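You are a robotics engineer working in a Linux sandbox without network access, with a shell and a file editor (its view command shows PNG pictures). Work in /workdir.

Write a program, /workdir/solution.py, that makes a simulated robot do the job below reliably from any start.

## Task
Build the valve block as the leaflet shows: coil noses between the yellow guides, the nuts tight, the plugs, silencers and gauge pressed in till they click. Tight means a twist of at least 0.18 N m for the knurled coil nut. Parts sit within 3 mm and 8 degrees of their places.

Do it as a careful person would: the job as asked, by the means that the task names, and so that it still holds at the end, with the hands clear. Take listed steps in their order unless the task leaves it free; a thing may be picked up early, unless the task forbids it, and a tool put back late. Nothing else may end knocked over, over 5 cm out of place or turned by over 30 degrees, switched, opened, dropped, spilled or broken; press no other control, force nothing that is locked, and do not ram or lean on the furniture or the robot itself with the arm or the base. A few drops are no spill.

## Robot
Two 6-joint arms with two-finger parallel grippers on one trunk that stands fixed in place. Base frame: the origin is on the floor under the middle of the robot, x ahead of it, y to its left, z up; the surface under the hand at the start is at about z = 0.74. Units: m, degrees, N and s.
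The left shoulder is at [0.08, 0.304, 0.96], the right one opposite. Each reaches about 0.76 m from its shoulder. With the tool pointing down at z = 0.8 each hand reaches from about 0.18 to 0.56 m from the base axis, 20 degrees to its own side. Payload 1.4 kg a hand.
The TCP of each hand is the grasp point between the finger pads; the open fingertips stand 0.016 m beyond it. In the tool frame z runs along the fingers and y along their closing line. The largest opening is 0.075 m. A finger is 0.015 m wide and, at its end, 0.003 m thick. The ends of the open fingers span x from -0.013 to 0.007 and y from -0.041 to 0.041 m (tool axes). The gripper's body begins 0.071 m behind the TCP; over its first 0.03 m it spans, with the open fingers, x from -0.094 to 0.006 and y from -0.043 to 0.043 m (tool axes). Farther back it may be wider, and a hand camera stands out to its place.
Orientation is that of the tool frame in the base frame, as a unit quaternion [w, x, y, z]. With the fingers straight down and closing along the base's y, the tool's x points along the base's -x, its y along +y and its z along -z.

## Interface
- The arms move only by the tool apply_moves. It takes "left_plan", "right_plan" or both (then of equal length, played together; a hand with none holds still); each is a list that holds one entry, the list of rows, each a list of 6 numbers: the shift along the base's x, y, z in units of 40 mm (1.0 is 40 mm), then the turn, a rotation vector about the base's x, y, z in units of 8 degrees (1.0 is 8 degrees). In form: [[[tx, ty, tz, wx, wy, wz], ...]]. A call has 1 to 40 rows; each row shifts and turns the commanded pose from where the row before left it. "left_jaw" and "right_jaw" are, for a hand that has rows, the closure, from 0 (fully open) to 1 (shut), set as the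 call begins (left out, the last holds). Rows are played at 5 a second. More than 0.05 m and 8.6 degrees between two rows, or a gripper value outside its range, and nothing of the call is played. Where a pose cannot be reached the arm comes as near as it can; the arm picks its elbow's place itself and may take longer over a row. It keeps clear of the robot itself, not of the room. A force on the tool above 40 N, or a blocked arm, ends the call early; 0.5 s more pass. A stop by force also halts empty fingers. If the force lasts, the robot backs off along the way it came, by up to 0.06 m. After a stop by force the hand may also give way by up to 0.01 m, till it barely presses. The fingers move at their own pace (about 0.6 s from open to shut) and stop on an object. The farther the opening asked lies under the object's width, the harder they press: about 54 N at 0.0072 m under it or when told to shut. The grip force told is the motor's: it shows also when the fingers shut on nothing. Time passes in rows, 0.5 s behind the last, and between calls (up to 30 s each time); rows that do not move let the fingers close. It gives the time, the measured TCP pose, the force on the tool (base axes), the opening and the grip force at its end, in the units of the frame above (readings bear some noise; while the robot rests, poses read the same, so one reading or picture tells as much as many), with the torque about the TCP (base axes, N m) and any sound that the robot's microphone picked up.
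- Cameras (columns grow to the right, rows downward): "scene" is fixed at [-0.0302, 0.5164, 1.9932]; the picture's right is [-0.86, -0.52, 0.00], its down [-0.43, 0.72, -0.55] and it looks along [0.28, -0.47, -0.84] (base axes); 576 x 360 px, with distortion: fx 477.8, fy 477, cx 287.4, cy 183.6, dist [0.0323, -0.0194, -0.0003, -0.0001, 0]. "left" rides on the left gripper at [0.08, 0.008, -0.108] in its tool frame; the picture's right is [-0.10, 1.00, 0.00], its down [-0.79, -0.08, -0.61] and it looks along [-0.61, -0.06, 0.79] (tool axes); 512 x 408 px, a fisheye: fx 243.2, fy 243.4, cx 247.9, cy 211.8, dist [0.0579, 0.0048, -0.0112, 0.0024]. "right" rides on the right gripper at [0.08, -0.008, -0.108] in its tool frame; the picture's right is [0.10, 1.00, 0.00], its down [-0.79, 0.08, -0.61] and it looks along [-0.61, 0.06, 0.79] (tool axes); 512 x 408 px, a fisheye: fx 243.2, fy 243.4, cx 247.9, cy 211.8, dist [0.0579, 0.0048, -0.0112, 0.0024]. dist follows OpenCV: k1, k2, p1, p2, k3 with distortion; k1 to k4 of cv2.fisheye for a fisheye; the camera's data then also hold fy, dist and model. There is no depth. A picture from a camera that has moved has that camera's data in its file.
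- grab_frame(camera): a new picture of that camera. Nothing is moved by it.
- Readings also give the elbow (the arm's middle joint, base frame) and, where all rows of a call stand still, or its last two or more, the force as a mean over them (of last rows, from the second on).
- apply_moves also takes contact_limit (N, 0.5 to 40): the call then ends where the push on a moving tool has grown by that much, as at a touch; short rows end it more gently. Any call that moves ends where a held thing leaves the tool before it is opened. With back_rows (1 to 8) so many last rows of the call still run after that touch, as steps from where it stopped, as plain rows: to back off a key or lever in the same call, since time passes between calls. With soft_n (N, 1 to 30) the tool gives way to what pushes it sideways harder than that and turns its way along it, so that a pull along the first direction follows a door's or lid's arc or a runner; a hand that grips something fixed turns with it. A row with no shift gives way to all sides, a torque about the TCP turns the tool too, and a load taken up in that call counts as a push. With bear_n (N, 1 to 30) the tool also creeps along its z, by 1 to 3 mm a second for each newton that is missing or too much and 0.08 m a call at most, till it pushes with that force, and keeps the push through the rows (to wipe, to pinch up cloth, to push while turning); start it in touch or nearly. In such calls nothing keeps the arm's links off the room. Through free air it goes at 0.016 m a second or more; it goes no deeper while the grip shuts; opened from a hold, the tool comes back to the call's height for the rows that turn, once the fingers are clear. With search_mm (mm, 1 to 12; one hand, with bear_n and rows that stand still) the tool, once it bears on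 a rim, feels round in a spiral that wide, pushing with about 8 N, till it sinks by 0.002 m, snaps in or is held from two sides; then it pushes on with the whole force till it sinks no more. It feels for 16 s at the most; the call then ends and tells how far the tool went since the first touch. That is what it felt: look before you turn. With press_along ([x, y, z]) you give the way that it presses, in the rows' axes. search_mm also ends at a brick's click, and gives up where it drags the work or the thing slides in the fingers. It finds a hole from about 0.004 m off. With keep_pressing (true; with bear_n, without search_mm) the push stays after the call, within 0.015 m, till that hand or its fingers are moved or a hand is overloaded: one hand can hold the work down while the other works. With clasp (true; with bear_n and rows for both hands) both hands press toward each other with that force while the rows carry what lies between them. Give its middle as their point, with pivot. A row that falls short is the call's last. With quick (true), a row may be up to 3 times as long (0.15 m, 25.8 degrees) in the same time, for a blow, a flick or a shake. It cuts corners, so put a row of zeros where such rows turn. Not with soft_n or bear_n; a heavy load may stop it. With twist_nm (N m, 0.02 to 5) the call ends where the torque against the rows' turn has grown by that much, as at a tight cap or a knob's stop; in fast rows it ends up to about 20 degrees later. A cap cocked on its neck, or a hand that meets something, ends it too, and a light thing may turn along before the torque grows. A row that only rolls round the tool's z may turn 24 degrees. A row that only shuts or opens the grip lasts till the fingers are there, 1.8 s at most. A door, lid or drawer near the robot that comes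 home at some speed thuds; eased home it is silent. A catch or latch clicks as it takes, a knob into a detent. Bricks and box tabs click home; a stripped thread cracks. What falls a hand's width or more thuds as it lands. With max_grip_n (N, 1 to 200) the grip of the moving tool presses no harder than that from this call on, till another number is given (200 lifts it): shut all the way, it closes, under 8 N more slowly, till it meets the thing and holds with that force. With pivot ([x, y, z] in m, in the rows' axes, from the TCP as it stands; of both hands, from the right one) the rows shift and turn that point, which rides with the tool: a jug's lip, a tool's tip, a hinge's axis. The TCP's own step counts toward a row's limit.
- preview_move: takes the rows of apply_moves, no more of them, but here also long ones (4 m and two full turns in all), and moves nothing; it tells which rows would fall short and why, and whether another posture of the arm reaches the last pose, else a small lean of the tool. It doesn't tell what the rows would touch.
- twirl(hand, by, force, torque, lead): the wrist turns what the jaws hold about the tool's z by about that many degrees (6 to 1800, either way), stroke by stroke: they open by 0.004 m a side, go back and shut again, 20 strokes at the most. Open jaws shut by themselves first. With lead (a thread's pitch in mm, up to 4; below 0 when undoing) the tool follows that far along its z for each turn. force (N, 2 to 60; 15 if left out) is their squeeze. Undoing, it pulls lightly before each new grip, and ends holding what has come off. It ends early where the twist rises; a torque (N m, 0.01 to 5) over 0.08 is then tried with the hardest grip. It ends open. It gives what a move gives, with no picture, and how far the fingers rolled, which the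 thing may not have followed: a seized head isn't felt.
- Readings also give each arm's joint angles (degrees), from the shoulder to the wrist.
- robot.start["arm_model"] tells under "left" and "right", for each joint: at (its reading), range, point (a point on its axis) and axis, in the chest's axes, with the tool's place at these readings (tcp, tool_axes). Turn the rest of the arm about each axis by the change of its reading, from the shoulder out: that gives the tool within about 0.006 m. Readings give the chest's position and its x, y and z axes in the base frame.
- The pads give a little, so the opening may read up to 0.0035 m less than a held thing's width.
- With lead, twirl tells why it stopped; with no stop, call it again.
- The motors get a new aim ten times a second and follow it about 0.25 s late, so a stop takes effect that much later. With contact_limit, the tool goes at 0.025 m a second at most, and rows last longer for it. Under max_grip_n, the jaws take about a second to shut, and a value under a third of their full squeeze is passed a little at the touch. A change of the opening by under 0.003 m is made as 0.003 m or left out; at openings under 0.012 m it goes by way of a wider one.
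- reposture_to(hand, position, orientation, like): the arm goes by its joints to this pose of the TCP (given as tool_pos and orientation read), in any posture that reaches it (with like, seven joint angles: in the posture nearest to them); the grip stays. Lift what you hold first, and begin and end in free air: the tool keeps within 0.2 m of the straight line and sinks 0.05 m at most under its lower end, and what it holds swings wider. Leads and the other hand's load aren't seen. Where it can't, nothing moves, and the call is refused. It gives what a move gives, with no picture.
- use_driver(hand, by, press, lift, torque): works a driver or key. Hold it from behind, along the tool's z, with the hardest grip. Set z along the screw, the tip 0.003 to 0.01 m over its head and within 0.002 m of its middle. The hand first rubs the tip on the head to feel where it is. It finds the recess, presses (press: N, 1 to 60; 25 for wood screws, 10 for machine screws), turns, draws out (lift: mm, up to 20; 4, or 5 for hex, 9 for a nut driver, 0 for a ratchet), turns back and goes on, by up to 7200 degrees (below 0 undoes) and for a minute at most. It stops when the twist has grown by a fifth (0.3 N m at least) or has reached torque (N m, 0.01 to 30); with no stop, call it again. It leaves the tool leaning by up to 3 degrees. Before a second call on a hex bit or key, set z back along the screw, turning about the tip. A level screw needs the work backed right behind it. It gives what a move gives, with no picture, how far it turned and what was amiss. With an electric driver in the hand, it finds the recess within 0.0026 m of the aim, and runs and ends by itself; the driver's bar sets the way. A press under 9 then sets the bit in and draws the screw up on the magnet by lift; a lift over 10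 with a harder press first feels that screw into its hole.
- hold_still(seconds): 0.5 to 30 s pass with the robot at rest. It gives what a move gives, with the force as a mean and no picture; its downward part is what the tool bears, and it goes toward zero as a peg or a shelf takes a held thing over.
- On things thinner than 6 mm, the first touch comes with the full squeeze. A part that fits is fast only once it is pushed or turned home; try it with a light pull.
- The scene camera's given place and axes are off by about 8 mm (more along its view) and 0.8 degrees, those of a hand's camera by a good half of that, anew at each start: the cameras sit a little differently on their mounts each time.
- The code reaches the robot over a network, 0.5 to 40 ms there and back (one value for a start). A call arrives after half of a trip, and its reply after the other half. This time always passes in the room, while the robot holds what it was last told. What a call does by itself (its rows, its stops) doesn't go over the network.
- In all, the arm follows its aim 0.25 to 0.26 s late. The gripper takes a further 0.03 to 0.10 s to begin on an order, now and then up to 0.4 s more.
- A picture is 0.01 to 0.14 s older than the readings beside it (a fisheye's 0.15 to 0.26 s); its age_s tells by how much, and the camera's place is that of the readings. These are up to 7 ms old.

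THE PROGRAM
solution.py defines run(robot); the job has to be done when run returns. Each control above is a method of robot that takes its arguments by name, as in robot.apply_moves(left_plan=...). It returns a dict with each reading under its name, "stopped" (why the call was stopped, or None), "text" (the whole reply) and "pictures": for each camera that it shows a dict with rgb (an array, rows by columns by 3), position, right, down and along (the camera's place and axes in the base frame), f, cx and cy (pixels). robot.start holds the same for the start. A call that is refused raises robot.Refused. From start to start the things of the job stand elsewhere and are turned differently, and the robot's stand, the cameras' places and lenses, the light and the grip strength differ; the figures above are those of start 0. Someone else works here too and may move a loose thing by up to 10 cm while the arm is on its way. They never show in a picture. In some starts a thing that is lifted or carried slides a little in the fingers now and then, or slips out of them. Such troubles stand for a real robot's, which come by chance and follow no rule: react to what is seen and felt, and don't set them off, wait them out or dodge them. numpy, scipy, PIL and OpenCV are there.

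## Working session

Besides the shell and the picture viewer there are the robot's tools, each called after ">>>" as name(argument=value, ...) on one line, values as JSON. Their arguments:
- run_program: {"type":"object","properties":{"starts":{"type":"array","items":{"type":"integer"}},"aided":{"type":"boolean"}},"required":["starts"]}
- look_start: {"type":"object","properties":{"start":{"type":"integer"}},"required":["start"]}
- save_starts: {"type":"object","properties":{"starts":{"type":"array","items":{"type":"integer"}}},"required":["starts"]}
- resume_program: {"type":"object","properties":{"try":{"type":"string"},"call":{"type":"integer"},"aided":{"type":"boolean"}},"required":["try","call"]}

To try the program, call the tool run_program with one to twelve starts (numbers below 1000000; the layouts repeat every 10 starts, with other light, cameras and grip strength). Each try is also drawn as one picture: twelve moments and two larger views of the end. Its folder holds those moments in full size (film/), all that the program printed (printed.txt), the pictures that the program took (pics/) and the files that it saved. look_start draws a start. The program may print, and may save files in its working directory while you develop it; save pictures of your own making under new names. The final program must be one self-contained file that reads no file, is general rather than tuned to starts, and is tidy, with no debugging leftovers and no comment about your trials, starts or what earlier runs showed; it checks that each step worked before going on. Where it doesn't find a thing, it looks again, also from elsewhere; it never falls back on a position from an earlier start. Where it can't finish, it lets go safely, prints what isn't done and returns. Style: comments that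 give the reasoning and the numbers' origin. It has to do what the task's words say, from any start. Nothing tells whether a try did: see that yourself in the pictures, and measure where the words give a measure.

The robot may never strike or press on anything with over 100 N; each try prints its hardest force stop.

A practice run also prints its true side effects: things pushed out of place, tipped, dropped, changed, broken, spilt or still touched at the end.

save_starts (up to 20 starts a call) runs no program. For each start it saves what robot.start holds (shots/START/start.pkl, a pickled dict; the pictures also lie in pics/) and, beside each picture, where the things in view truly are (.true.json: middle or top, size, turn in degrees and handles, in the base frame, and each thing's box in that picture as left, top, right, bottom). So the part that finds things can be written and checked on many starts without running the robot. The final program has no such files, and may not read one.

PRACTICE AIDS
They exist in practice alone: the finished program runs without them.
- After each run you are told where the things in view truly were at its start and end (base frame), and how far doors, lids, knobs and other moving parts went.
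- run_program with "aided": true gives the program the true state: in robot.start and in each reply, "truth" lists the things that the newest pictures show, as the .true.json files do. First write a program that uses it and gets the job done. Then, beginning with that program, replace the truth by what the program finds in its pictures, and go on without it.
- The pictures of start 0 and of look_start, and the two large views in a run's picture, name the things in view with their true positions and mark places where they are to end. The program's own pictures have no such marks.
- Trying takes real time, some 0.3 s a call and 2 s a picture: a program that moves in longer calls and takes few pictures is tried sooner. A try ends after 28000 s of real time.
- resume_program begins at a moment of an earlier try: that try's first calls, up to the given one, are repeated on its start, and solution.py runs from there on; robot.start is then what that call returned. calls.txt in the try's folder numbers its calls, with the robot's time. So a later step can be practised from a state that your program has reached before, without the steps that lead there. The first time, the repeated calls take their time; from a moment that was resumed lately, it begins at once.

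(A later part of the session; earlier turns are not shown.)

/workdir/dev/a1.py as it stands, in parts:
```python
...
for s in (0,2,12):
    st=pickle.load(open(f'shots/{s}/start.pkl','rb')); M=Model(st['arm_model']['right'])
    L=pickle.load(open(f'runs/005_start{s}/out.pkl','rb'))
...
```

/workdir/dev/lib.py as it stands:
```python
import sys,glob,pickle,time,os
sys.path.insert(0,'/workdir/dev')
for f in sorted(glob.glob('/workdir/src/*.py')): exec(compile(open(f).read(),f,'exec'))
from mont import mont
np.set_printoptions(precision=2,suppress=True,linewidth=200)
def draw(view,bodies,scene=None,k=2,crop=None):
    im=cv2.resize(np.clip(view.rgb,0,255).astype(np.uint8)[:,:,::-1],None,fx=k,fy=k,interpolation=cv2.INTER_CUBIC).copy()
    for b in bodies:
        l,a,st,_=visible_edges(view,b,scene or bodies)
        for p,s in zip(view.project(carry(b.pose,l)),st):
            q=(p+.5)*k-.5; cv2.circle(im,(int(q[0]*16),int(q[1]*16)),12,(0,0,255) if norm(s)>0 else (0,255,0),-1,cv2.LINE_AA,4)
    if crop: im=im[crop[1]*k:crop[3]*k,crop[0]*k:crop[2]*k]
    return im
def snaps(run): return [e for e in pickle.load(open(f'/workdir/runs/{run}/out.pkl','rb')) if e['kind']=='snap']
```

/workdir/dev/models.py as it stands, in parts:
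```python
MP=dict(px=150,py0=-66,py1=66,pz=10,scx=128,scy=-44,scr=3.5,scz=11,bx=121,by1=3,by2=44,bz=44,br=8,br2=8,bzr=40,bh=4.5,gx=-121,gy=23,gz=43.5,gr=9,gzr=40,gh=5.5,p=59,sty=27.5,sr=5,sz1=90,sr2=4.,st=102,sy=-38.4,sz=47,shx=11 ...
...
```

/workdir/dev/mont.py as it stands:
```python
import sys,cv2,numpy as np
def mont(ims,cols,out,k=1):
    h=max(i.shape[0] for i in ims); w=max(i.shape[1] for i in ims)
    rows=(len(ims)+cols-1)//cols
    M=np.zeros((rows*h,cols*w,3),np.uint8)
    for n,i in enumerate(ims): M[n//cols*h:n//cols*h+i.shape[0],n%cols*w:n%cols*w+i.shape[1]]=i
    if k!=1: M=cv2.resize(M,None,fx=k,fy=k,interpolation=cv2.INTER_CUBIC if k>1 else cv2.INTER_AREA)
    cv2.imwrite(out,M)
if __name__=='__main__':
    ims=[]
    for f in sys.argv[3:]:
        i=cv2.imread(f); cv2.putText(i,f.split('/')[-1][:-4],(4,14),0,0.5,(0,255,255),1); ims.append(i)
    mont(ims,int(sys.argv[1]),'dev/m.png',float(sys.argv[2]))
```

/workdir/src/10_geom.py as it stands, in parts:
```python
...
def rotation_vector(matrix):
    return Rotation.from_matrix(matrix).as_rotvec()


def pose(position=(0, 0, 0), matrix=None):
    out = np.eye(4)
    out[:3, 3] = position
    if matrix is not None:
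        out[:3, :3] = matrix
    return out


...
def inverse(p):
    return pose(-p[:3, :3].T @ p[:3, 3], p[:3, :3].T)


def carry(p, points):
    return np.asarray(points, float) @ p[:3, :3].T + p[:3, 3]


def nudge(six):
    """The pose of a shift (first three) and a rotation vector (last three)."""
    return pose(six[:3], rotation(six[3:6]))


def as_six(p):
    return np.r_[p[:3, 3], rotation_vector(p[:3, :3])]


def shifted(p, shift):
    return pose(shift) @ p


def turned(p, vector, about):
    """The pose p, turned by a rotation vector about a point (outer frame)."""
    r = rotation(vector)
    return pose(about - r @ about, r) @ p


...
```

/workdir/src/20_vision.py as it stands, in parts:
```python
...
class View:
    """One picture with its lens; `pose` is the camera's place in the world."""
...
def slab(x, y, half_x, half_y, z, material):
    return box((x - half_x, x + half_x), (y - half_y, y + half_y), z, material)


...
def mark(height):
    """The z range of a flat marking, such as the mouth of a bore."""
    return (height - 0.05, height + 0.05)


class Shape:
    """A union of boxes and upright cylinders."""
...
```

View /workdir/dev/m.png

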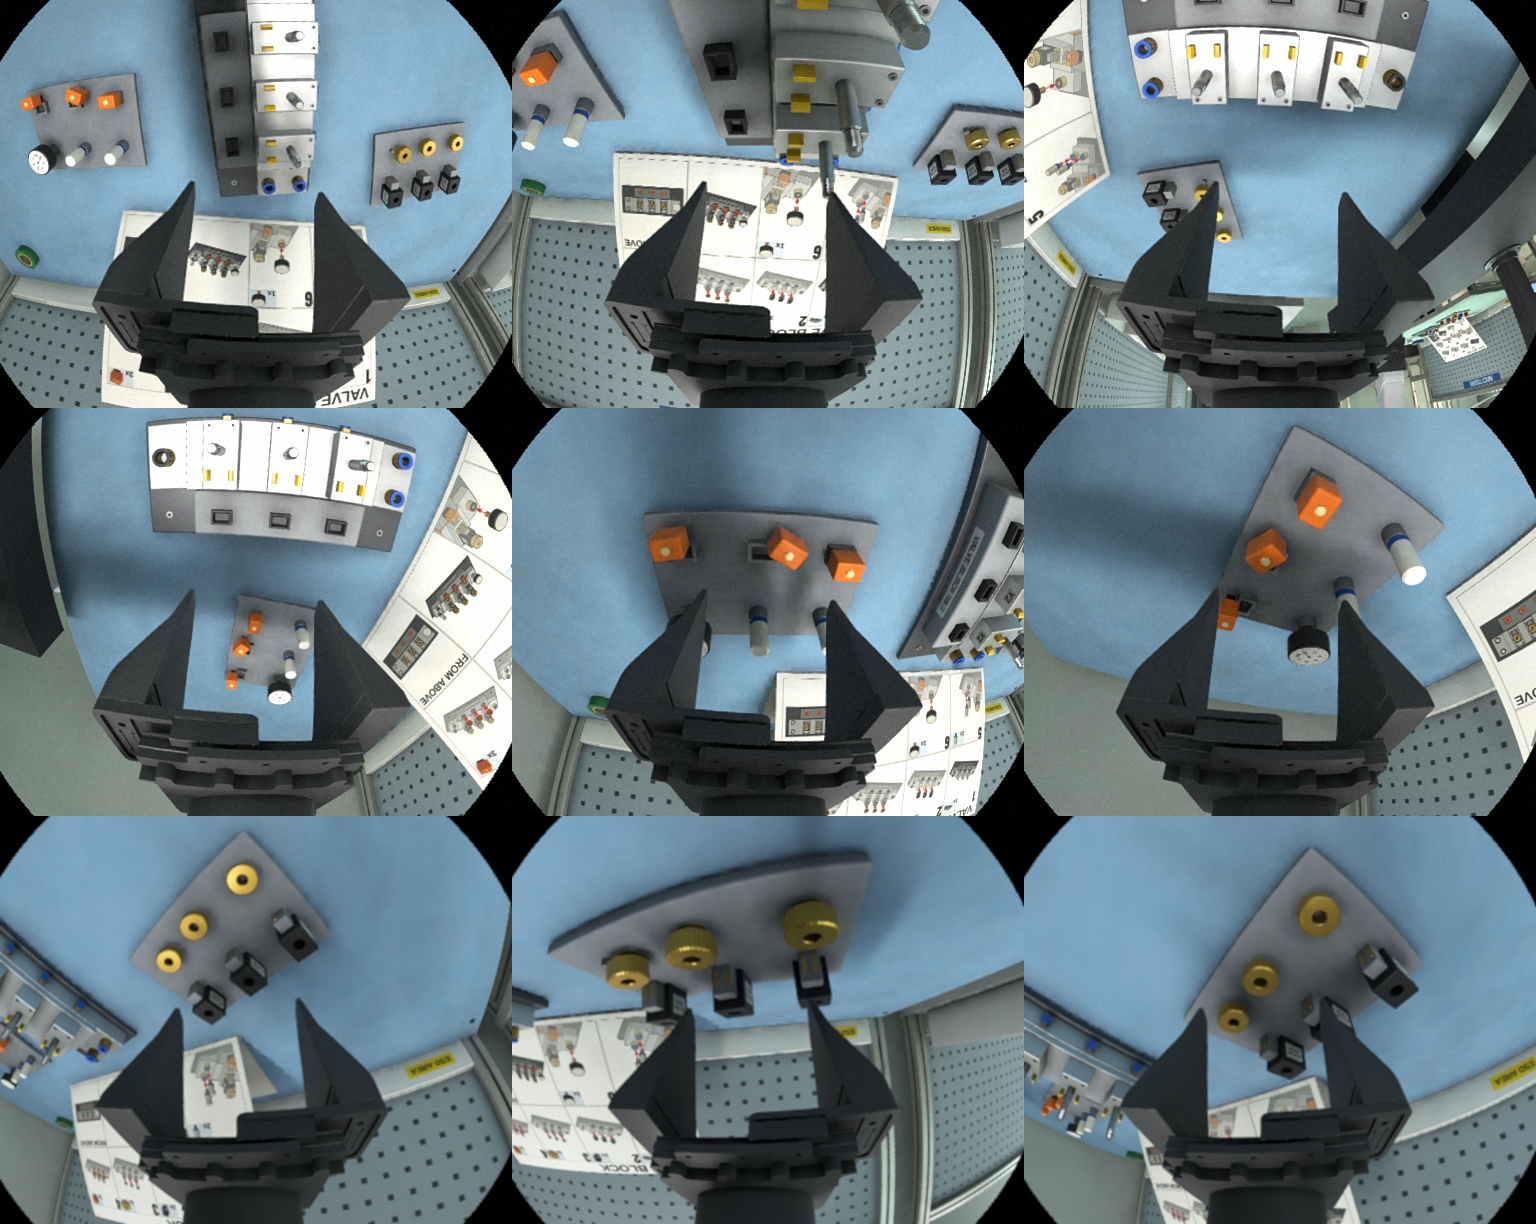

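```bash
cd /workdir && python3 - <<'E'
import pickle,numpy as np
for s in range(20):
    st=pickle.load(open(f'shots/{s}/start.pkl','rb')); m=st['arm_model']
    print(s,m['left']['point'][0],m['right']['point'][0],st['chest position'],st['right_orientation'],st['left_tool_pos'],st['right_tool_pos'])
E
cat > src/30_things.py <<'E'
# ---------------------------------------------------------------------------
# The things of the job, measured from close-up pictures.  Each has its origin
# in the middle of its foot; a coil has it on the axis of its bore.
# ---------------------------------------------------------------------------

VALVES = (-58.0, 0.0, 58.0)      # x of the three valves along the manifold
STEM_Y, SOCKET_Y = 26.2, -38.0
EXHAUSTS = ((118.3, 3.1), (118.3, 43.1))
GAUGE_PORT = (-118.1, 22.1)


def well(x, y, outer, inner, z, material):
    """The four walls of a rectangular socket."""
    mid, half = np.add(outer, inner) / 2, np.subtract(outer, inner) / 2
    return ([slab(x + s * mid[0], y, half[0], outer[1], z, material) for s in (-1, 1)]
            + [slab(x, y + s * mid[1], outer[0], half[1], z, material) for s in (-1, 1)])


def manifold_solids():
    solids = [slab(0, 0, 150, 66, (0, 10), "plate"),
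              box((-86.9, 86.9), (-57.1, -10.6), (10, 41), "grey"),
              box((-94.4, 94.4), (-10.6, 56.5), (10, 40.7), "alu"),
              box((-137.5, 137.5), (-10.6, 56.5), (10, 32.5), "alu"),
              rod(*GAUGE_PORT, 9.5, (32.5, 44.3), "brass"), rod(*GAUGE_PORT, 9.5, (44.3, 47), "black"),
              rod(*GAUGE_PORT, 6, mark(47), "hole")]
    solids += [rod(x, -43.1, 4, mark(13.1), "alu") for x in (-125.1, 125.1)]
    for port in EXHAUSTS:
        solids += [rod(*port, 8.5, (32.5, 45.7), "brass"), rod(*port, 8.6, (45.7, 46.2), "blue"),
                   rod(*port, 3.85, mark(46.2), "hole")]
    for x in VALVES:
        solids += [box((x - 15.7, x + 15.7), (-8.3, 53.5), (40.7, 62.7), "alu"),
                   rod(x, STEM_Y, 4.7, (62.7, 87.4), "steel"), rod(x, STEM_Y, 4.2, (87.4, 101.4), "steel")]
        solids += [slab(x + s * 10.2, 4.6, 2.25, 4.8, (62.7, 71.3), "yellow") for s in (-1, 1)]
        solids += [rod(x + s * 10, 49, 1.3, mark(63), "hole") for s in (-1, 1)]
        solids += well(x, SOCKET_Y, (10.3, 7.3), (7.3, 4.3), (41, 49.3), "black")
    return solids


def fittings_holder_solids():
    solids = [slab(0, 0, 88, 64, (1.5, 10), "grey")]
    for x in (-60, 0, 60):
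        solids += well(x, -35.8, (11, 8), (8.2, 5.1), (10, 17.8), "grey")
        solids.append(rod(x, 30.5, 9.2 if x > 0 else 8.3, (10, 24.5), "grey"))
    return solids


SHAPES = {
    "manifold": Shape(manifold_solids()),
    "fittings holder": Shape(fittings_holder_solids()),
    "solenoid holder": Shape([slab(0, 0, 88, 64, (1.5, 10), "grey")]),
    "coil": Shape([box((-12, 12), (-15.2, 14.8), (0, 29.5), "black"), box((-6.9, 6.9), (-27.7, -15.2), (1, 21.8), "grey"),
                   rod(0, 0, 4.95, mark(29.5), "hole")]
                  + [box(mark(s * 12), (-10.5, 10.5), (6.9, 24), "white") for s in (-1, 1)]),
    "nut": Shape([rod(0, 0, 12.8, (5.2, 16.3), "yellow"), rod(0, 0, 6.1, (0, 5.2), "yellow"),
                  rod(0, 0, 4.3, mark(16.3), "hole")]),
    "plug": Shape([slab(0, 0, 10.5, 7.7, (8, 26.8), "orange"), slab(0, 0, 7.2, 4.2, (0, 8), "black"),
                   rod(0, 0, 3, mark(28.4), "lamp")]),
    "silencer": Shape([rod(0, 0, 7.8, (19.4, 45), "white"), rod(0, 0, 7.9, (14.4, 19.4), "blue"),
                       rod(0, 0, 3.7, (0, 14.4), "blue")]),
    "gauge": Shape([rod(0, 0, 19.7, (24, 42.5), "black"), rod(0, 0, 18, mark(42.5), "white"),
                    rod(0, 0, 6, (0, 24), "brass")]),
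}
E
cat > src/40_kinematics.py <<'E'
# ---------------------------------------------------------------------------
# The arm's geometry.  Joint angles (rad) are: azimuth, three pitches, the
# wrist's lean out of the arm's plane, and the roll.  Everything takes stacks.
# ---------------------------------------------------------------------------

# From robot.start["arm_model"]: link lengths, the forearm's kink, and the TCP
# as seen from the point where the last two axes cross.
SHOULDER_OUT, UPPER_ARM, FOREARM, WRIST_DROP, KINK = 20.0, 264.0, 252.2, 74.0, 13.76 * DEG
TCP_FROM_WRIST = np.array([44.0, 0.0, 166.0])
JOINT_LOW = np.array([-140, -88, 2, -88, -88, -118]) * DEG
JOINT_HIGH = np.array([140, 118, 175, 88, 88, 118]) * DEG


def _plane(azimuth):
    c, s = np.cos(azimuth), np.sin(azimuth)
    return np.stack([c, s, 0 * c], -1), np.stack([-s, c, 0 * c], -1)


def _pitched(out, pitch):
    return out * np.sin(pitch)[..., None] + UP * np.cos(pitch)[..., None]


def forward(shoulder, q):
    """The tool's pose, and a point on each joint's axis with its direction."""
    q = np.moveaxis(np.asarray(q, float), -1, 0)
    out, side = _plane(q[0])
    pitch = q[1] + q[2] + q[3]
    root = shoulder + SHOULDER_OUT * out
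    elbow = root + UPPER_ARM * _pitched(out, q[1])
    knuckle = elbow + FOREARM * _pitched(out, q[1] + q[2] - KINK)
    ahead, back = _pitched(out, pitch), _pitched(out, pitch + np.pi / 2)
    wrist = knuckle + WRIST_DROP * ahead
    z = ahead * np.cos(q[4])[..., None] + side * np.sin(q[4])[..., None]
    x = back * np.cos(q[5])[..., None] + np.cross(z, back) * np.sin(q[5])[..., None]
    tool = np.zeros(q.shape[1:] + (4, 4))
    tool[..., :3, :] = np.stack([x, np.cross(z, x), z, wrist + TCP_FROM_WRIST[0] * x + TCP_FROM_WRIST[2] * z], -1)
    tool[..., 3, 3] = 1
    points = np.stack([shoulder + 0 * out, root, elbow, knuckle, wrist, wrist], -2)
    return tool, points, np.stack([UP + 0 * out, side, side, side, -back, z], -2)


def joints_for(shoulder, tool):
    """Elbow-up joint angles for tool poses; out of reach, the elbow's is beyond its range."""
    x, z = tool[..., :3, 0], tool[..., :3, 2]
    wrist = tool[..., :3, 3] - tool[..., :3, :3] @ TCP_FROM_WRIST - shoulder
    azimuth = np.arctan2(wrist[..., 1], wrist[..., 0])
    out, side = _plane(azimuth)
    lean = np.arcsin(np.clip((z * side).sum(-1), -1, 1))
    pitch = np.arctan2((z * out).sum(-1), z[..., 2]) % (2 * np.pi)
    back = _pitched(out, pitch + np.pi / 2)
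    roll = np.arctan2((x * np.cross(z, back)).sum(-1), (x * back).sum(-1))
    span = wrist - SHOULDER_OUT * out - WRIST_DROP * _pitched(out, pitch)
    cosine = ((span ** 2).sum(-1) - UPPER_ARM ** 2 - FOREARM ** 2) / (2 * UPPER_ARM * FOREARM)
    bend = np.arccos(np.clip(cosine, -1, 1)) - np.maximum(cosine - 1, 0)
    upper = (np.arctan2((span * out).sum(-1), span[..., 2])
             - np.arctan2(FOREARM * np.sin(bend), UPPER_ARM + FOREARM * np.cos(bend)))
    return np.stack([azimuth, upper, bend + KINK, pitch - upper - bend - KINK, lean, roll], -1)


def jacobian(points, axes, at):
    """Shift of the point `at` (first three rows) and turn (last three) per radian of each joint."""
    return np.swapaxes(np.concatenate([np.cross(axes, at[..., None, :] - points), axes], -1), -1, -2)
E
cat > dev/t5.py <<'E'
from lib import *
def read(r,side):
    q=r[side+'_orientation']; return pose(1000*np.array(r[side+'_tool_pos']),Rotation.from_quat([*q[1:],q[0]]).as_matrix())
SH=dict(left=np.array([60,300,960.]),right=np.array([60,-300,960.]))
if __name__=='__main__':
  S=snaps('005_start10')
  for e in S[::5]:
    s=e['side'];T=read(e['r'],s); q=joints_for(SH[s],T); print(q/DEG,np.array(e['r'][s+'_joint angles'])[[0,1,3,4,5,6]],np.abs(forward(SH[s],q)[0]-T).max().round(4),as_six(inverse(T)@View(e['pic']).pose)*[1,1,1,57.3,57.3,57.3])
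  T,P,A=forward(SH[s],q); J=jacobian(P,A,T[:3,3])
  for i in range(6):
    T2=forward(SH[s],q+1e-5*np.eye(6)[i])[0]; print(J[:,i]-np.r_[T2[:3,3]-T[:3,3],rotation_vector(T2[:3,:3]@T[:3,:3].T)]*1e5)
  x=pickle.load(open('dev/MP.pkl','rb')); print(len(x),type(x[1]),len(x[1])); x=pickle.load(open('dev/P10.pkl','rb')); print(type(x),len(x))
E
python3 dev/t5.py; cat dev/t1.py dev/t2.py
```

```text
0 [0.06, 0.3, -0.0409] [0.06, -0.3, -0.0409] [0.0, 0.0002, 0.9601] [0.002, 0.0, 1.0, -0.008] [0.3103, 0.3687, 0.9728] [0.1784, -0.5321, 0.9734]
1 [0.06, 0.3, -0.0409] [0.06, -0.3, -0.0409] [-0.0001, -0.0001, 0.9599] [-0.001, 0.002, 1.0, -0.011] [0.239, 0.489, 0.9733] [0.2801, -0.437, 0.9724]
2 [0.06, 0.3, -0.0409] [0.06, -0.3, -0.0409] [-0.0001, 0.0001, 0.9601] [-0.003, 0.001, 1.0, -0.009] [0.3027, 0.3944, 0.9718] [0.2019, -0.5194, 0.9739]
3 [0.06, 0.3, -0.0409] [0.06, -0.3, -0.0409] [-0.0001, -0.0, 0.9601] [-0.006, 0.0, 1.0, -0.003] [0.2392, 0.4907, 0.9733] [0.2798, -0.4372, 0.9736]
4 [0.06, 0.3, -0.0409] [0.06, -0.3, -0.0409] [0.0001, -0.0001, 0.9601] [-0.005, 0.0, 1.0, -0.008] [0.2762, 0.4454, 0.9792] [0.2472, -0.4831, 0.9739]
5 [0.06, 0.3, -0.0409] [0.06, -0.3, -0.0409] [-0.0, 0.0, 0.9599] [-0.002, 0.001, 1.0, -0.011] [0.2687, 0.4536, 0.9949] [0.2539, -0.4741, 0.9751]
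6 [0.06, 0.3, -0.0409] [0.06, -0.3, -0.0409] [0.0001, 0.0, 0.96] [0.003, -0.003, 1.0, 0.003] [0.3059, 0.38, 0.9715] [0.3118, -0.331, 1.0196]
7 [0.06, 0.3, -0.0409] [0.06, -0.3, -0.0409] [0.0001, -0.0001, 0.9601] [0.0, 0.002, 1.0, -0.006] [0.231, 0.5014, 0.9964] [0.2865, -0.4247, 0.9735]
8 [0.06, 0.3, -0.0409] [0.06, -0.3, -0.0409] [0.0002, -0.0001, 0.9601] [0.001, -0.003, 1.0, -0.009] [0.2721, -0.0101, 0.9757] [0.3286, -0.376, 0.9742]
9 [0.06, 0.3, -0.0409] [0.06, -0.3, -0.0409] [0.0001, 0.0001, 0.9599] [-0.002, 0.0, 1.0, -0.006] [0.3015, 0.3964, 0.9723] [0.2036, -0.5175, 0.9737]
10 [0.06, 0.3, -0.0409] [0.06, -0.3, -0.0409] [0.0002, -0.0, 0.9601] [0.004, -0.003, 1.0, 0.003] [0.3098, 0.3687, 0.9726] [0.2819, -0.3455, 1.0229]
11 [0.06, 0.3, -0.0409] [0.06, -0.3, -0.0409] [-0.0002, 0.0, 0.96] [0.004, 0.002, 1.0, -0.009] [0.2412, 0.4882, 1.0108] [0.2829, -0.4372, 1.0234]
12 [0.06, 0.3, -0.0409] [0.06, -0.3, -0.0409] [0.0, 0.0, 0.96] [-0.005, 0.001, 1.0, -0.005] [0.3021, 0.3936, 0.972] [0.2013, -0.5195, 0.9996]
13 [0.06, 0.3, -0.0409] [0.06, -0.3, -0.0409] [0.0, 0.0002, 0.9601] [-0.007, 0.0, 1.0, -0.003] [0.2399, 0.4921, 0.973] [0.279, -0.4365, 0.9734]
14 [0.06, 0.3, -0.0409] [0.06, -0.3, -0.0409] [-0.0002, 0.0002, 0.9601] [0.003, 0.0, 1.0, -0.009] [0.308, 0.1198, 0.9785] [0.2496, -0.4813, 1.0179]
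15 [0.06, 0.3, -0.0409] [0.06, -0.3, -0.0409] [0.0001, -0.0, 0.9601] [0.002, 0.001, 1.0, -0.006] [0.2687, 0.4533, 1.0097] [0.2552, -0.4731, 0.9729]
16 [0.06, 0.3, -0.0409] [0.06, -0.3, -0.0409] [0.0002, 0.0001, 0.9599] [-0.004, 0.001, 1.0, -0.005] [0.307, 0.3802, 0.9715] [0.1866, -0.5256, 0.9742]
17 [0.06, 0.3, -0.0409] [0.06, -0.3, -0.0409] [0.0, 0.0003, 0.96] [-0.001, 0.002, 1.0, -0.004] [0.2314, 0.5014, 0.9731] [0.2888, -0.4272, 0.9729]
18 [0.06, 0.3, -0.0409] [0.06, -0.3, -0.0409] [0.0, 0.0, 0.96] [-0.004, 0.001, 1.0, -0.012] [0.272, -0.0187, 0.9757] [0.1599, -0.5405, 0.9744]
19 [0.06, 0.3, -0.0409] [0.06, -0.3, -0.0409] [-0.0, 0.0003, 0.96] [0.003, 0.001, 1.0, 0.004] [0.3003, 0.3936, 0.9725] [0.2923, -0.266, 0.9739]
[11.59 48.14 44.18 84.42  0.5  11.49] [11.6 48.2 44.1 84.5 89.5 11.5] 0.0 [  79.21   -8.06 -106.21  -30.52  -27.56   81.09]
[ 16.74  19.65 115.53   5.6  -11.03  12.93] [ 16.7  19.6 115.6   5.6 101.1  13. ] 0.0 [  79.66   -7.61 -106.26  -30.72  -27.78   81.15]
[ 24.01  34.97  85.17  58.1   10.55 -75.85] [ 24.   35.   85.1  58.2  79.5 -75.8] 0.0 [  80.06   -8.64 -107.    -30.55  -27.74   81.03]
[  6.5   38.66  80.65  42.64  31.48 -59.19] [  6.5  38.7  80.6  42.8  58.4 -59.3] 0.0 [  80.63   -9.09 -106.64  -30.75  -27.73   80.99]
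[ 0.27 26.16 85.97 68.57 -0.61 83.38] [ 0.3 26.1 86.  68.6 90.5 83.3] 0.0 [  79.77   -6.87 -106.95  -30.61  -27.48   81.04]
[-16.53  46.23  77.13  36.82   5.39 -15.59] [-16.6  46.2  77.1  36.9  84.5 -15.6] 0.0 [  79.37   -7.94 -106.62  -30.79  -27.67   81.11]
[-15.86  37.32  92.16  48.55  20.33 -85.31] [-15.9  37.2  92.2  48.6  69.7 -85.3] 0.0 [  80.22   -8.58 -107.07  -30.64  -27.79   81.01]
[-24.25  57.77  61.33  38.46  18.73 -38.2 ] [ 24.3  57.8  61.1  38.7 108.8  38.2] 0.0 [  79.75    7.43 -107.38  -28.64  -31.29   91.82]
[-28.86  59.48  54.56  56.06  -0.33   0.41] [28.8 59.4 54.7 56.  89.6 -0.4] 0.0 [  79.79    8.04 -107.37  -28.53  -31.34   91.73]
[ 0. -0. -0. -0. -0.  0.]
[ 0. -0. -0. -0. -0.  0.]
[ 0. -0. -0. -0. -0.  0.]
[-0.  0. -0.  0.  0.  0.]
[ 0. -0. -0.  0. -0.  0.]
[-0.  0. -0. -0.  0. -0.]
2 <class 'list'> 23
<class 'list'> 23
exec(open('dev/lib.py').read()); exec(open('dev/models.py').read())
L=snaps('005_start10'); M=Body('m',Shape(manifold(MP)),upright(448,-192,740,7*DEG))
ims=[];P=[]
for i in range(23):
    v=View(L[i]['pic']); p0=v.pose.copy(); v.free[185:]=False
    v.pose=shifted(turned(v.pose,np.array([.5,3.4,-2.2])*DEG,v.pose[:3,3]),[1.5,-5.5,3.5])
    t=time.time(); sh,fo,inf=fit(v,[M],{M:np.zeros(6)},np.r_[[5]*3,[2*DEG]*3],(12,10,8,6,4,2.5,1.5,1.5))
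    print(i,round(sh[M],2),fo[M],v.pose[:3,3]-p0[:3,3],rotation_vector(v.pose[:3,:3]@p0[:3,:3].T)/DEG,round(time.time()-t,2)); P.append(v.pose)
    if i in(3,10,13,18): ims.append(draw(v,[M],crop=(0,0,480,200)))
pickle.dump(P,open('dev/P10.pkl','wb'))
mont(ims,2,'dev/m.png')
exec(open('dev/lib.py').read()); exec(open('dev/models.py').read())
L=snaps('005_start10'); M=Body('m',Shape(manifold(MP)),upright(448,-192,740,7*DEG)); P=pickle.load(open('dev/P10.pkl','rb'))
items=[]
for i in range(23):
    v=View(L[i]['pic']); v.free[185:]=False; v.pose=P[i]; items.append((v,{M:np.zeros(6)},[M],np.r_[[5]*3,[2*DEG]*3]))
bundle(items,{'m':manifold},MP,['px','py0','pz'],(3,3,2.5,2.5,2,2,2,1.5,1.5,1.5),lens=False,verbose=False)
pickle.dump((MP,[it[0].pose for it in items]),open('dev/MP.pkl','wb'))
mont([draw(items[i][0],[M],k=4,crop=c) for i,c in((3,(180,0,400,150)),(10,(40,0,260,190)),(13,(220,0,440,190)),(18,(90,0,310,160)))],2,'dev/m.png')
bundle(items,{'m':manifold},MP,['px','py0','pz'],(2,2,2,1.5,1.5,1.5),lens=True)
```

```bash
cd /workdir && cat >> dev/lib.py <<'E'
def read(r,side):
    q=r[side+'_orientation']; return pose(1000*np.array(r[side+'_tool_pos']),Rotation.from_quat([*q[1:],q[0]]).as_matrix())
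SH=dict(left=np.array([60,300,960.]),right=np.array([60,-300,960.]))
D6=np.array([1,1,1,1/DEG,1/DEG,1/DEG])
E
cat > dev/t6.py <<'E'
from lib import *
from scipy.optimize import least_squares
MT={}
for side in SH:
    A=[]
    for s in range(20):
        st=pickle.load(open(f'shots/{s}/start.pkl','rb')); A.append(as_six(inverse(read(st,side))@View(st['pictures'][side]).pose))
    A=np.array(A); MT[side]=nudge(A.mean(0)); print(side,A.mean(0)*D6,A.std(0)*D6); print(MT[side].round(5).tolist())
print({k:v for k,v in st['pictures']['right'].items() if k!='rgb'})
S=snaps('005_start10'); P=pickle.load(open('dev/MP.pkl','rb'))[1]
hand=pickle.load(open('dev/hand.pkl','rb'))[1][(10,'right')]; print(hand*D6)
M0=MT['right']; M1=shifted(turned(M0,hand[3:],M0[:3,3]),hand[:3])
Q=np.array([joints_for(SH['right'],View(e['pic']).pose@inverse(M0)) for e in S[:23]])
Qt=np.array([joints_for(SH['right'],p@inverse(M1)) for p in P])
def grav(q):
    T,Pt,A=forward(SH['right'],q); tau=np.zeros(6)
    for m,c,n in((1.2,(Pt[1]+Pt[2])/2,2),(1.0,(Pt[2]+Pt[3])/2,3),(.4,(Pt[3]+Pt[4])/2,4),(1.0,carry(T,[-35,0,-100]),6)):
        tau[:n]+=(jacobian(Pt,A,c)[2]*-9.81*m/1000)[:n]
    return tau
G=np.array([grav(q) for q in Q])
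for q,d,g in zip(Q,Qt-Q,G): print((q/DEG).round(0),d/DEG,g)
pickle.dump((Q,G,P,M1),open('dev/e1.pkl','wb'))
E
python3 dev/t6.py
```

```text
left [  79.72    7.84 -107.77  -28.43  -31.35   91.8 ] [0.21 0.2  0.19 0.07 0.06 0.05]
[[-0.09795, -0.78722, -0.60884, 79.72415], [0.99519, -0.07759, -0.05978, 7.83815], [-0.00018, -0.61177, 0.79104, -107.76697], [0.0, 0.0, 0.0, 1.0]]
right [  79.82   -7.98 -106.7   -30.57  -27.71   81.09] [0.66 0.85 0.22 0.07 0.05 0.07]
[[0.09773, -0.78708, -0.60907, 79.81581], [0.99521, 0.07727, 0.05984, -7.98265], [-4e-05, -0.612, 0.79086, -106.70498], [0.0, 0.0, 0.0, 1.0]]
{'position': array([ 0.21, -0.28,  1.08]), 'right': array([-0.1 ,  1.  ,  0.01]), 'down': array([0.78, 0.07, 0.62]), 'along': array([ 0.61,  0.06, -0.79]), 'f': 243.2, 'cx': 247.9, 'cy': 211.8, 'fy': 243.4, 'dist': array([ 0.06,  0.  , -0.01,  0.  ]), 'model': 'fisheye', 'age_s': 0.171}
[ 0.97 -5.19 -0.27 -0.13  0.37  0.16]
[12. 48. 44. 85.  1. 11.] [-1.13  3.91 -6.74  5.44  1.36  1.38] [ 0.   10.42  4.6  -0.   -0.02 -0.  ]
[13. 33. 87. 60.  1. 13.] [-1.31  2.23 -3.27  3.77  1.51  1.14] [ 0.    8.67  4.39 -0.1  -0.03 -0.  ]
[13. 41. 73. 55. -2. 13.] [-1.28  2.32 -3.93  4.43  1.42  1.16] [ 0.    9.93  4.8   0.19  0.   -0.  ]
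[12. 52. 55. 52. -4. 12.] [-0.94  3.21 -5.62  5.33  1.46  1.17] [ 0.   11.28  5.14  0.45  0.02 -0.  ]
[ 21.   4. 132.  10. -12.  18.] [-1.59  1.86 -1.91  3.    1.7   0.59] [ 0.    5.3   4.69  0.75  0.09 -0.  ]
[ 17.  20. 116.   5. -11.  13.] [-1.19  1.54 -2.05  3.31  1.62  0.73] [0.   7.52 4.9  0.89 0.08 0.  ]
[ 22.  13. 117.  33.  13. -37.] [-1.39  1.82 -2.01  3.06  1.19  1.12] [ 0.    6.3   4.55  0.35 -0.09 -0.  ]
[ 18.  27.  97.  40.  14. -41.] [-0.98  1.97 -2.89  3.89  1.1   1.2 ] [ 0.    8.34  4.76  0.35 -0.09  0.  ]
[ 16.  49.  61.  55.  14. -43.] [-0.91  3.06 -5.21  5.18  1.12  1.31] [ 0.   10.84  5.02  0.34 -0.1   0.  ]
[ 20.  58.  43.  76.  11. -80.] [-1.35  4.97 -9.11  7.15  1.47  1.33] [ 0.   11.32  4.75  0.05 -0.03  0.  ]
[ 24.  35.  85.  58.  11. -76.] [-1.35  2.23 -3.27  4.07  1.29  1.24] [ 0.    9.    4.54  0.03 -0.03 -0.  ]
[ 29.  17. 111.  49.  10. -71.] [-1.62  1.85 -2.14  3.3   1.36  0.94] [ 0.    6.58  4.33  0.05 -0.03 -0.  ]
[ 26.  34.  73.  69.  10. -71.] [-1.1   2.53 -3.75  4.16  1.29  1.27] [ 0.    9.09  4.77  0.08 -0.03  0.  ]
[  7.  25. 103.  41.  34. -70.] [-0.74  1.67 -2.51  3.48  1.1   1.65] [ 0.    7.79  4.53  0.25 -0.28 -0.  ]
[  9.   7. 127.  34.  33. -68.] [-1.11  1.61 -1.81  2.78  1.34  1.48] [ 0.    5.23  4.35  0.28 -0.28 -0.  ]
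[  6.  39.  80.  43.  32. -59.] [-0.75  2.18 -3.76  4.42  1.24  1.45] [ 0.    9.81  4.94  0.41 -0.26  0.  ]
[14. 28. 87. 55. -2. 13.] [-1.35  1.82 -2.68  3.47  1.62  1.01] [ 0.    8.48  4.78  0.18  0.   -0.  ]
[ 12.  12. 117.  51. -10.  91.] [-0.9   1.67 -2.05  3.08  1.18  1.45] [ 0.    5.85  4.23 -0.01  0.03  0.  ]
[ 11.  29.  93.  57. -10.  91.] [-0.94  1.86 -2.97  3.84  1.27  1.43] [ 0.    8.26  4.47  0.02  0.03 -0.  ]
[ 6. 52. 56. 72. -1. 87.] [-0.84  3.39 -6.34  5.76  1.08  1.56] [ 0.   10.81  4.71  0.02 -0.08 -0.  ]
[ 0. 26. 86. 69. -0. 83.] [-0.66  1.96 -3.07  3.91  1.24  1.74] [ 0.    8.08  4.63 -0.03 -0.08  0.  ]
[ 24.  22. 104.  50. -30.  83.] [-1.58  1.74 -2.44  3.56  1.53  0.9 ] [0.   7.38 4.41 0.08 0.25 0.  ]
[ 19.  34.  88.  46. -29.  66.] [-1.15  1.85 -2.91  3.9   1.37  1.03] [ 0.    9.04  4.75  0.27  0.23 -0.  ]
```

```bash
cd /workdir && cat > dev/t7.py <<'E'
from lib import *
from scipy.optimize import least_squares
import sys
Q,G,P,M1=pickle.load(open('dev/e1.pkl','rb'))
W=np.array([2,2,2,400,400,400.])
def model(x,use):
    x=x*use
    q=Q+x[0:6]+G*x[6:12]+np.sign(G)*x[27:33]*(np.abs(G)>.05)
    T=nudge(x[18:24])@forward(SH['right'],q)[0]@M1@nudge(x[12:18])
    w=turned(np.eye(4),UP*x[26],np.array([448,-192,0.])); w[:2,3]+=x[24:26]
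    return np.array([as_six(inverse(t)@w@p) for t,p in zip(T,P)])
def go(name,idx):
    use=np.zeros(33); use[idx]=1
    sp=np.r_[[.05]*6,[.001,.01,.01,.05,.05,.01],[1.]*3,[.005]*3,[5.]*3,[.02]*3,1,1,.01,[.02]*6]
    r=least_squares(lambda x:np.r_[(model(x,use)*W).ravel(),x/sp],np.zeros(33),x_scale=sp); x=r.x; e=model(x,use)*D6
    print(name,'rms',e.std(0),'\n  off',x[:6]/DEG,'c',x[6:12]/DEG,'mount',x[12:18]*D6,'\n  base',x[18:24]*D6,'w',x[24:27]*[1,1,57],'bl',x[27:]/DEG); return e
o=list(range(6)); c=[7,8,9,10]; w=[24,25,26]; m=list(range(12,18)); b=list(range(18,24))
go('off',o+w); go('off+c',o+c+w); e=go('off+c+m',o+c+w+m); go('off+m',o+w+m);e=go('all',o+c+w+m+b);go('all+bl',o+c+w+m+b+[30,31]); print(e)
E
python3 dev/t7.py
```

```text
off rms [0.7  0.77 0.84 0.16 0.16 0.17] 
  off [-1.16  0.11 -0.    2.73  1.36  1.37] c [ 0.  0.  0. -0.  0. -0.] mount [-0.  0.  0.  0. -0.  0.] 
  base [-0.  0. -0.  0. -0. -0.] w [-8.2  -2.17 -0.21] bl [0. 0. 0. 0. 0. 0.]
off+c rms [0.65 0.73 0.8  0.14 0.16 0.17] 
  off [-1.16 -0.11  1.19  2.66  1.37  1.37] c [-0.    0.03 -0.27  0.48  0.21  0.  ] mount [ 0. -0.  0.  0. -0. -0.] 
  base [-0.  0. -0.  0. -0. -0.] w [-8.13 -2.15 -0.2 ] bl [0. 0. 0. 0. 0. 0.]
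off+c+m rms [0.62 0.69 0.77 0.14 0.15 0.18] 
  off [-1.15 -0.28  1.12  2.81  1.38  1.41] c [ 0.    0.04 -0.26  0.64  0.57 -0.  ] mount [-0.24 -0.63  0.76 -0.05 -0.06  0.02] 
  base [ 0.  0.  0. -0.  0. -0.] w [-8.3  -2.17 -0.26] bl [0. 0. 0. 0. 0. 0.]
off+m rms [0.7  0.79 0.79 0.16 0.16 0.18] 
  off [-1.14  0.12  0.04  2.67  1.36  1.4 ] c [ 0. -0. -0. -0.  0.  0.] mount [-0.24  0.29 -0.01  0.02 -0.04  0.04] 
  base [-0.  0. -0.  0.  0. -0.] w [-8.11 -2.13 -0.24] bl [0. 0. 0. 0. 0. 0.]
all rms [0.65 0.6  0.62 0.11 0.12 0.11] 
  off [-3.06 -0.38  1.07  2.71  1.92  1.41] c [ 0.    0.05 -0.16  0.6   1.05 -0.  ] mount [-0.25 -0.75  1.01 -0.12 -0.08  0.01] 
  base [ 8.74 -5.03 -2.86 -0.45 -0.47  1.58] w [-0.35  0.2  -0.52] bl [0. 0. 0. 0. 0. 0.]
all+bl rms [0.66 0.6  0.61 0.11 0.12 0.12] 
  off [-3.03 -0.37  1.09  2.68  1.92  1.41] c [ 0.    0.05 -0.16  0.5   0.78  0.  ] mount [-0.26 -0.75  0.98 -0.11 -0.08  0.01] 
  base [ 8.62 -5.11 -2.8  -0.46 -0.46  1.55] w [-0.34  0.2  -0.53] bl [-0.    0.    0.    0.06  0.05  0.  ]
[[-1.12 -0.91  0.82 -0.13  0.    0.11]
 [-0.99  0.68  1.14  0.11  0.19  0.15]
 [-1.17  0.46 -0.2   0.02 -0.01  0.11]
 [ 0.9  -0.76 -0.09 -0.05  0.17 -0.05]
 [-0.46  0.17  0.28  0.08 -0.04 -0.05]
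 [ 0.1  -0.37 -0.34 -0.23  0.13 -0.1 ]
 [ 0.03 -0.5   0.07  0.07 -0.29  0.01]
 [ 0.47  0.82  0.49  0.2  -0.02 -0.17]
 [ 0.85  0.44  0.84  0.19 -0.01 -0.12]
 [ 0.55 -1.1  -1.07 -0.05 -0.15  0.2 ]
 [ 0.09 -0.28 -0.24  0.11 -0.05  0.19]
 [ 0.1  -0.41 -0.2   0.02 -0.04  0.17]
 [-0.24  1.12  0.75  0.1   0.04 -0.02]
 [ 0.48  0.28  0.55  0.09 -0.   -0.05]
 [ 0.35 -0.46 -0.59 -0.16 -0.2  -0.01]
 [ 0.22  0.53  0.9  -0.02  0.12 -0.08]
 [-1.68 -0.21  0.02 -0.07  0.21  0.17]
 [ 0.22 -0.7  -0.49 -0.12  0.08 -0.06]
 [ 0.45  0.02 -0.85 -0.04  0.11 -0.  ]
 [ 0.62  0.03 -0.69 -0.15  0.05 -0.01]
 [ 0.08  0.03 -0.3  -0.01 -0.12 -0.13]
 [ 0.11  1.    0.28  0.12 -0.19 -0.13]
 [-0.04 -0.06 -0.83 -0.11  0.02 -0.13]]
```

```bash
cd /workdir && ls shots/0/pics && python3 - <<'E'
import json,glob
for s in range(10):
    seen={}
    for f in glob.glob(f'shots/{s}/pics/*.true.json'):
        d=json.load(open(f)); d=d if isinstance(d,list) else d.get('things',d)
        for t in d:
            seen[(t['name'],tuple(t.get('centre',[])))]=t
    if s==0: print(set(k[0] for k in seen)); print([t for t in seen.values() if 'coil' in t['name']][:1])
    print(s,[{k:v for k,v in t.items() if k!='box'} for t in seen.values() if not any(n in t['name'] for n in('coil','plug','silencer','gauge','holder','manifold'))])
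E
python3 dev/mont.py 3 0.9 $(for s in 1 2 3 4 5 6 7 8 9; do ls shots/$s/pics/*scene.png; done)
```

```text
000_left.json
000_left.png
000_left.true.json
000_right.json
000_right.png
000_right.true.json
000_scene.json
000_scene.png
000_scene.true.json
{'knurled coil nut', 'solenoid holder', 'pressure gauge', 'solenoid coil', 'indicator plug', 'valve manifold', 'fittings holder', 'silencer'}
[{'name': 'solenoid coil', 'centre': [0.538, 0.142, 0.765], 'size': [0.024, 0.042, 0.03], 'yaw': -73.0, 'tilt': 0, 'foot_top_z': [0.75, 0.78]}]
0 []
1 []
2 []
3 []
4 []
5 []
6 []
7 []
8 []
9 []
```

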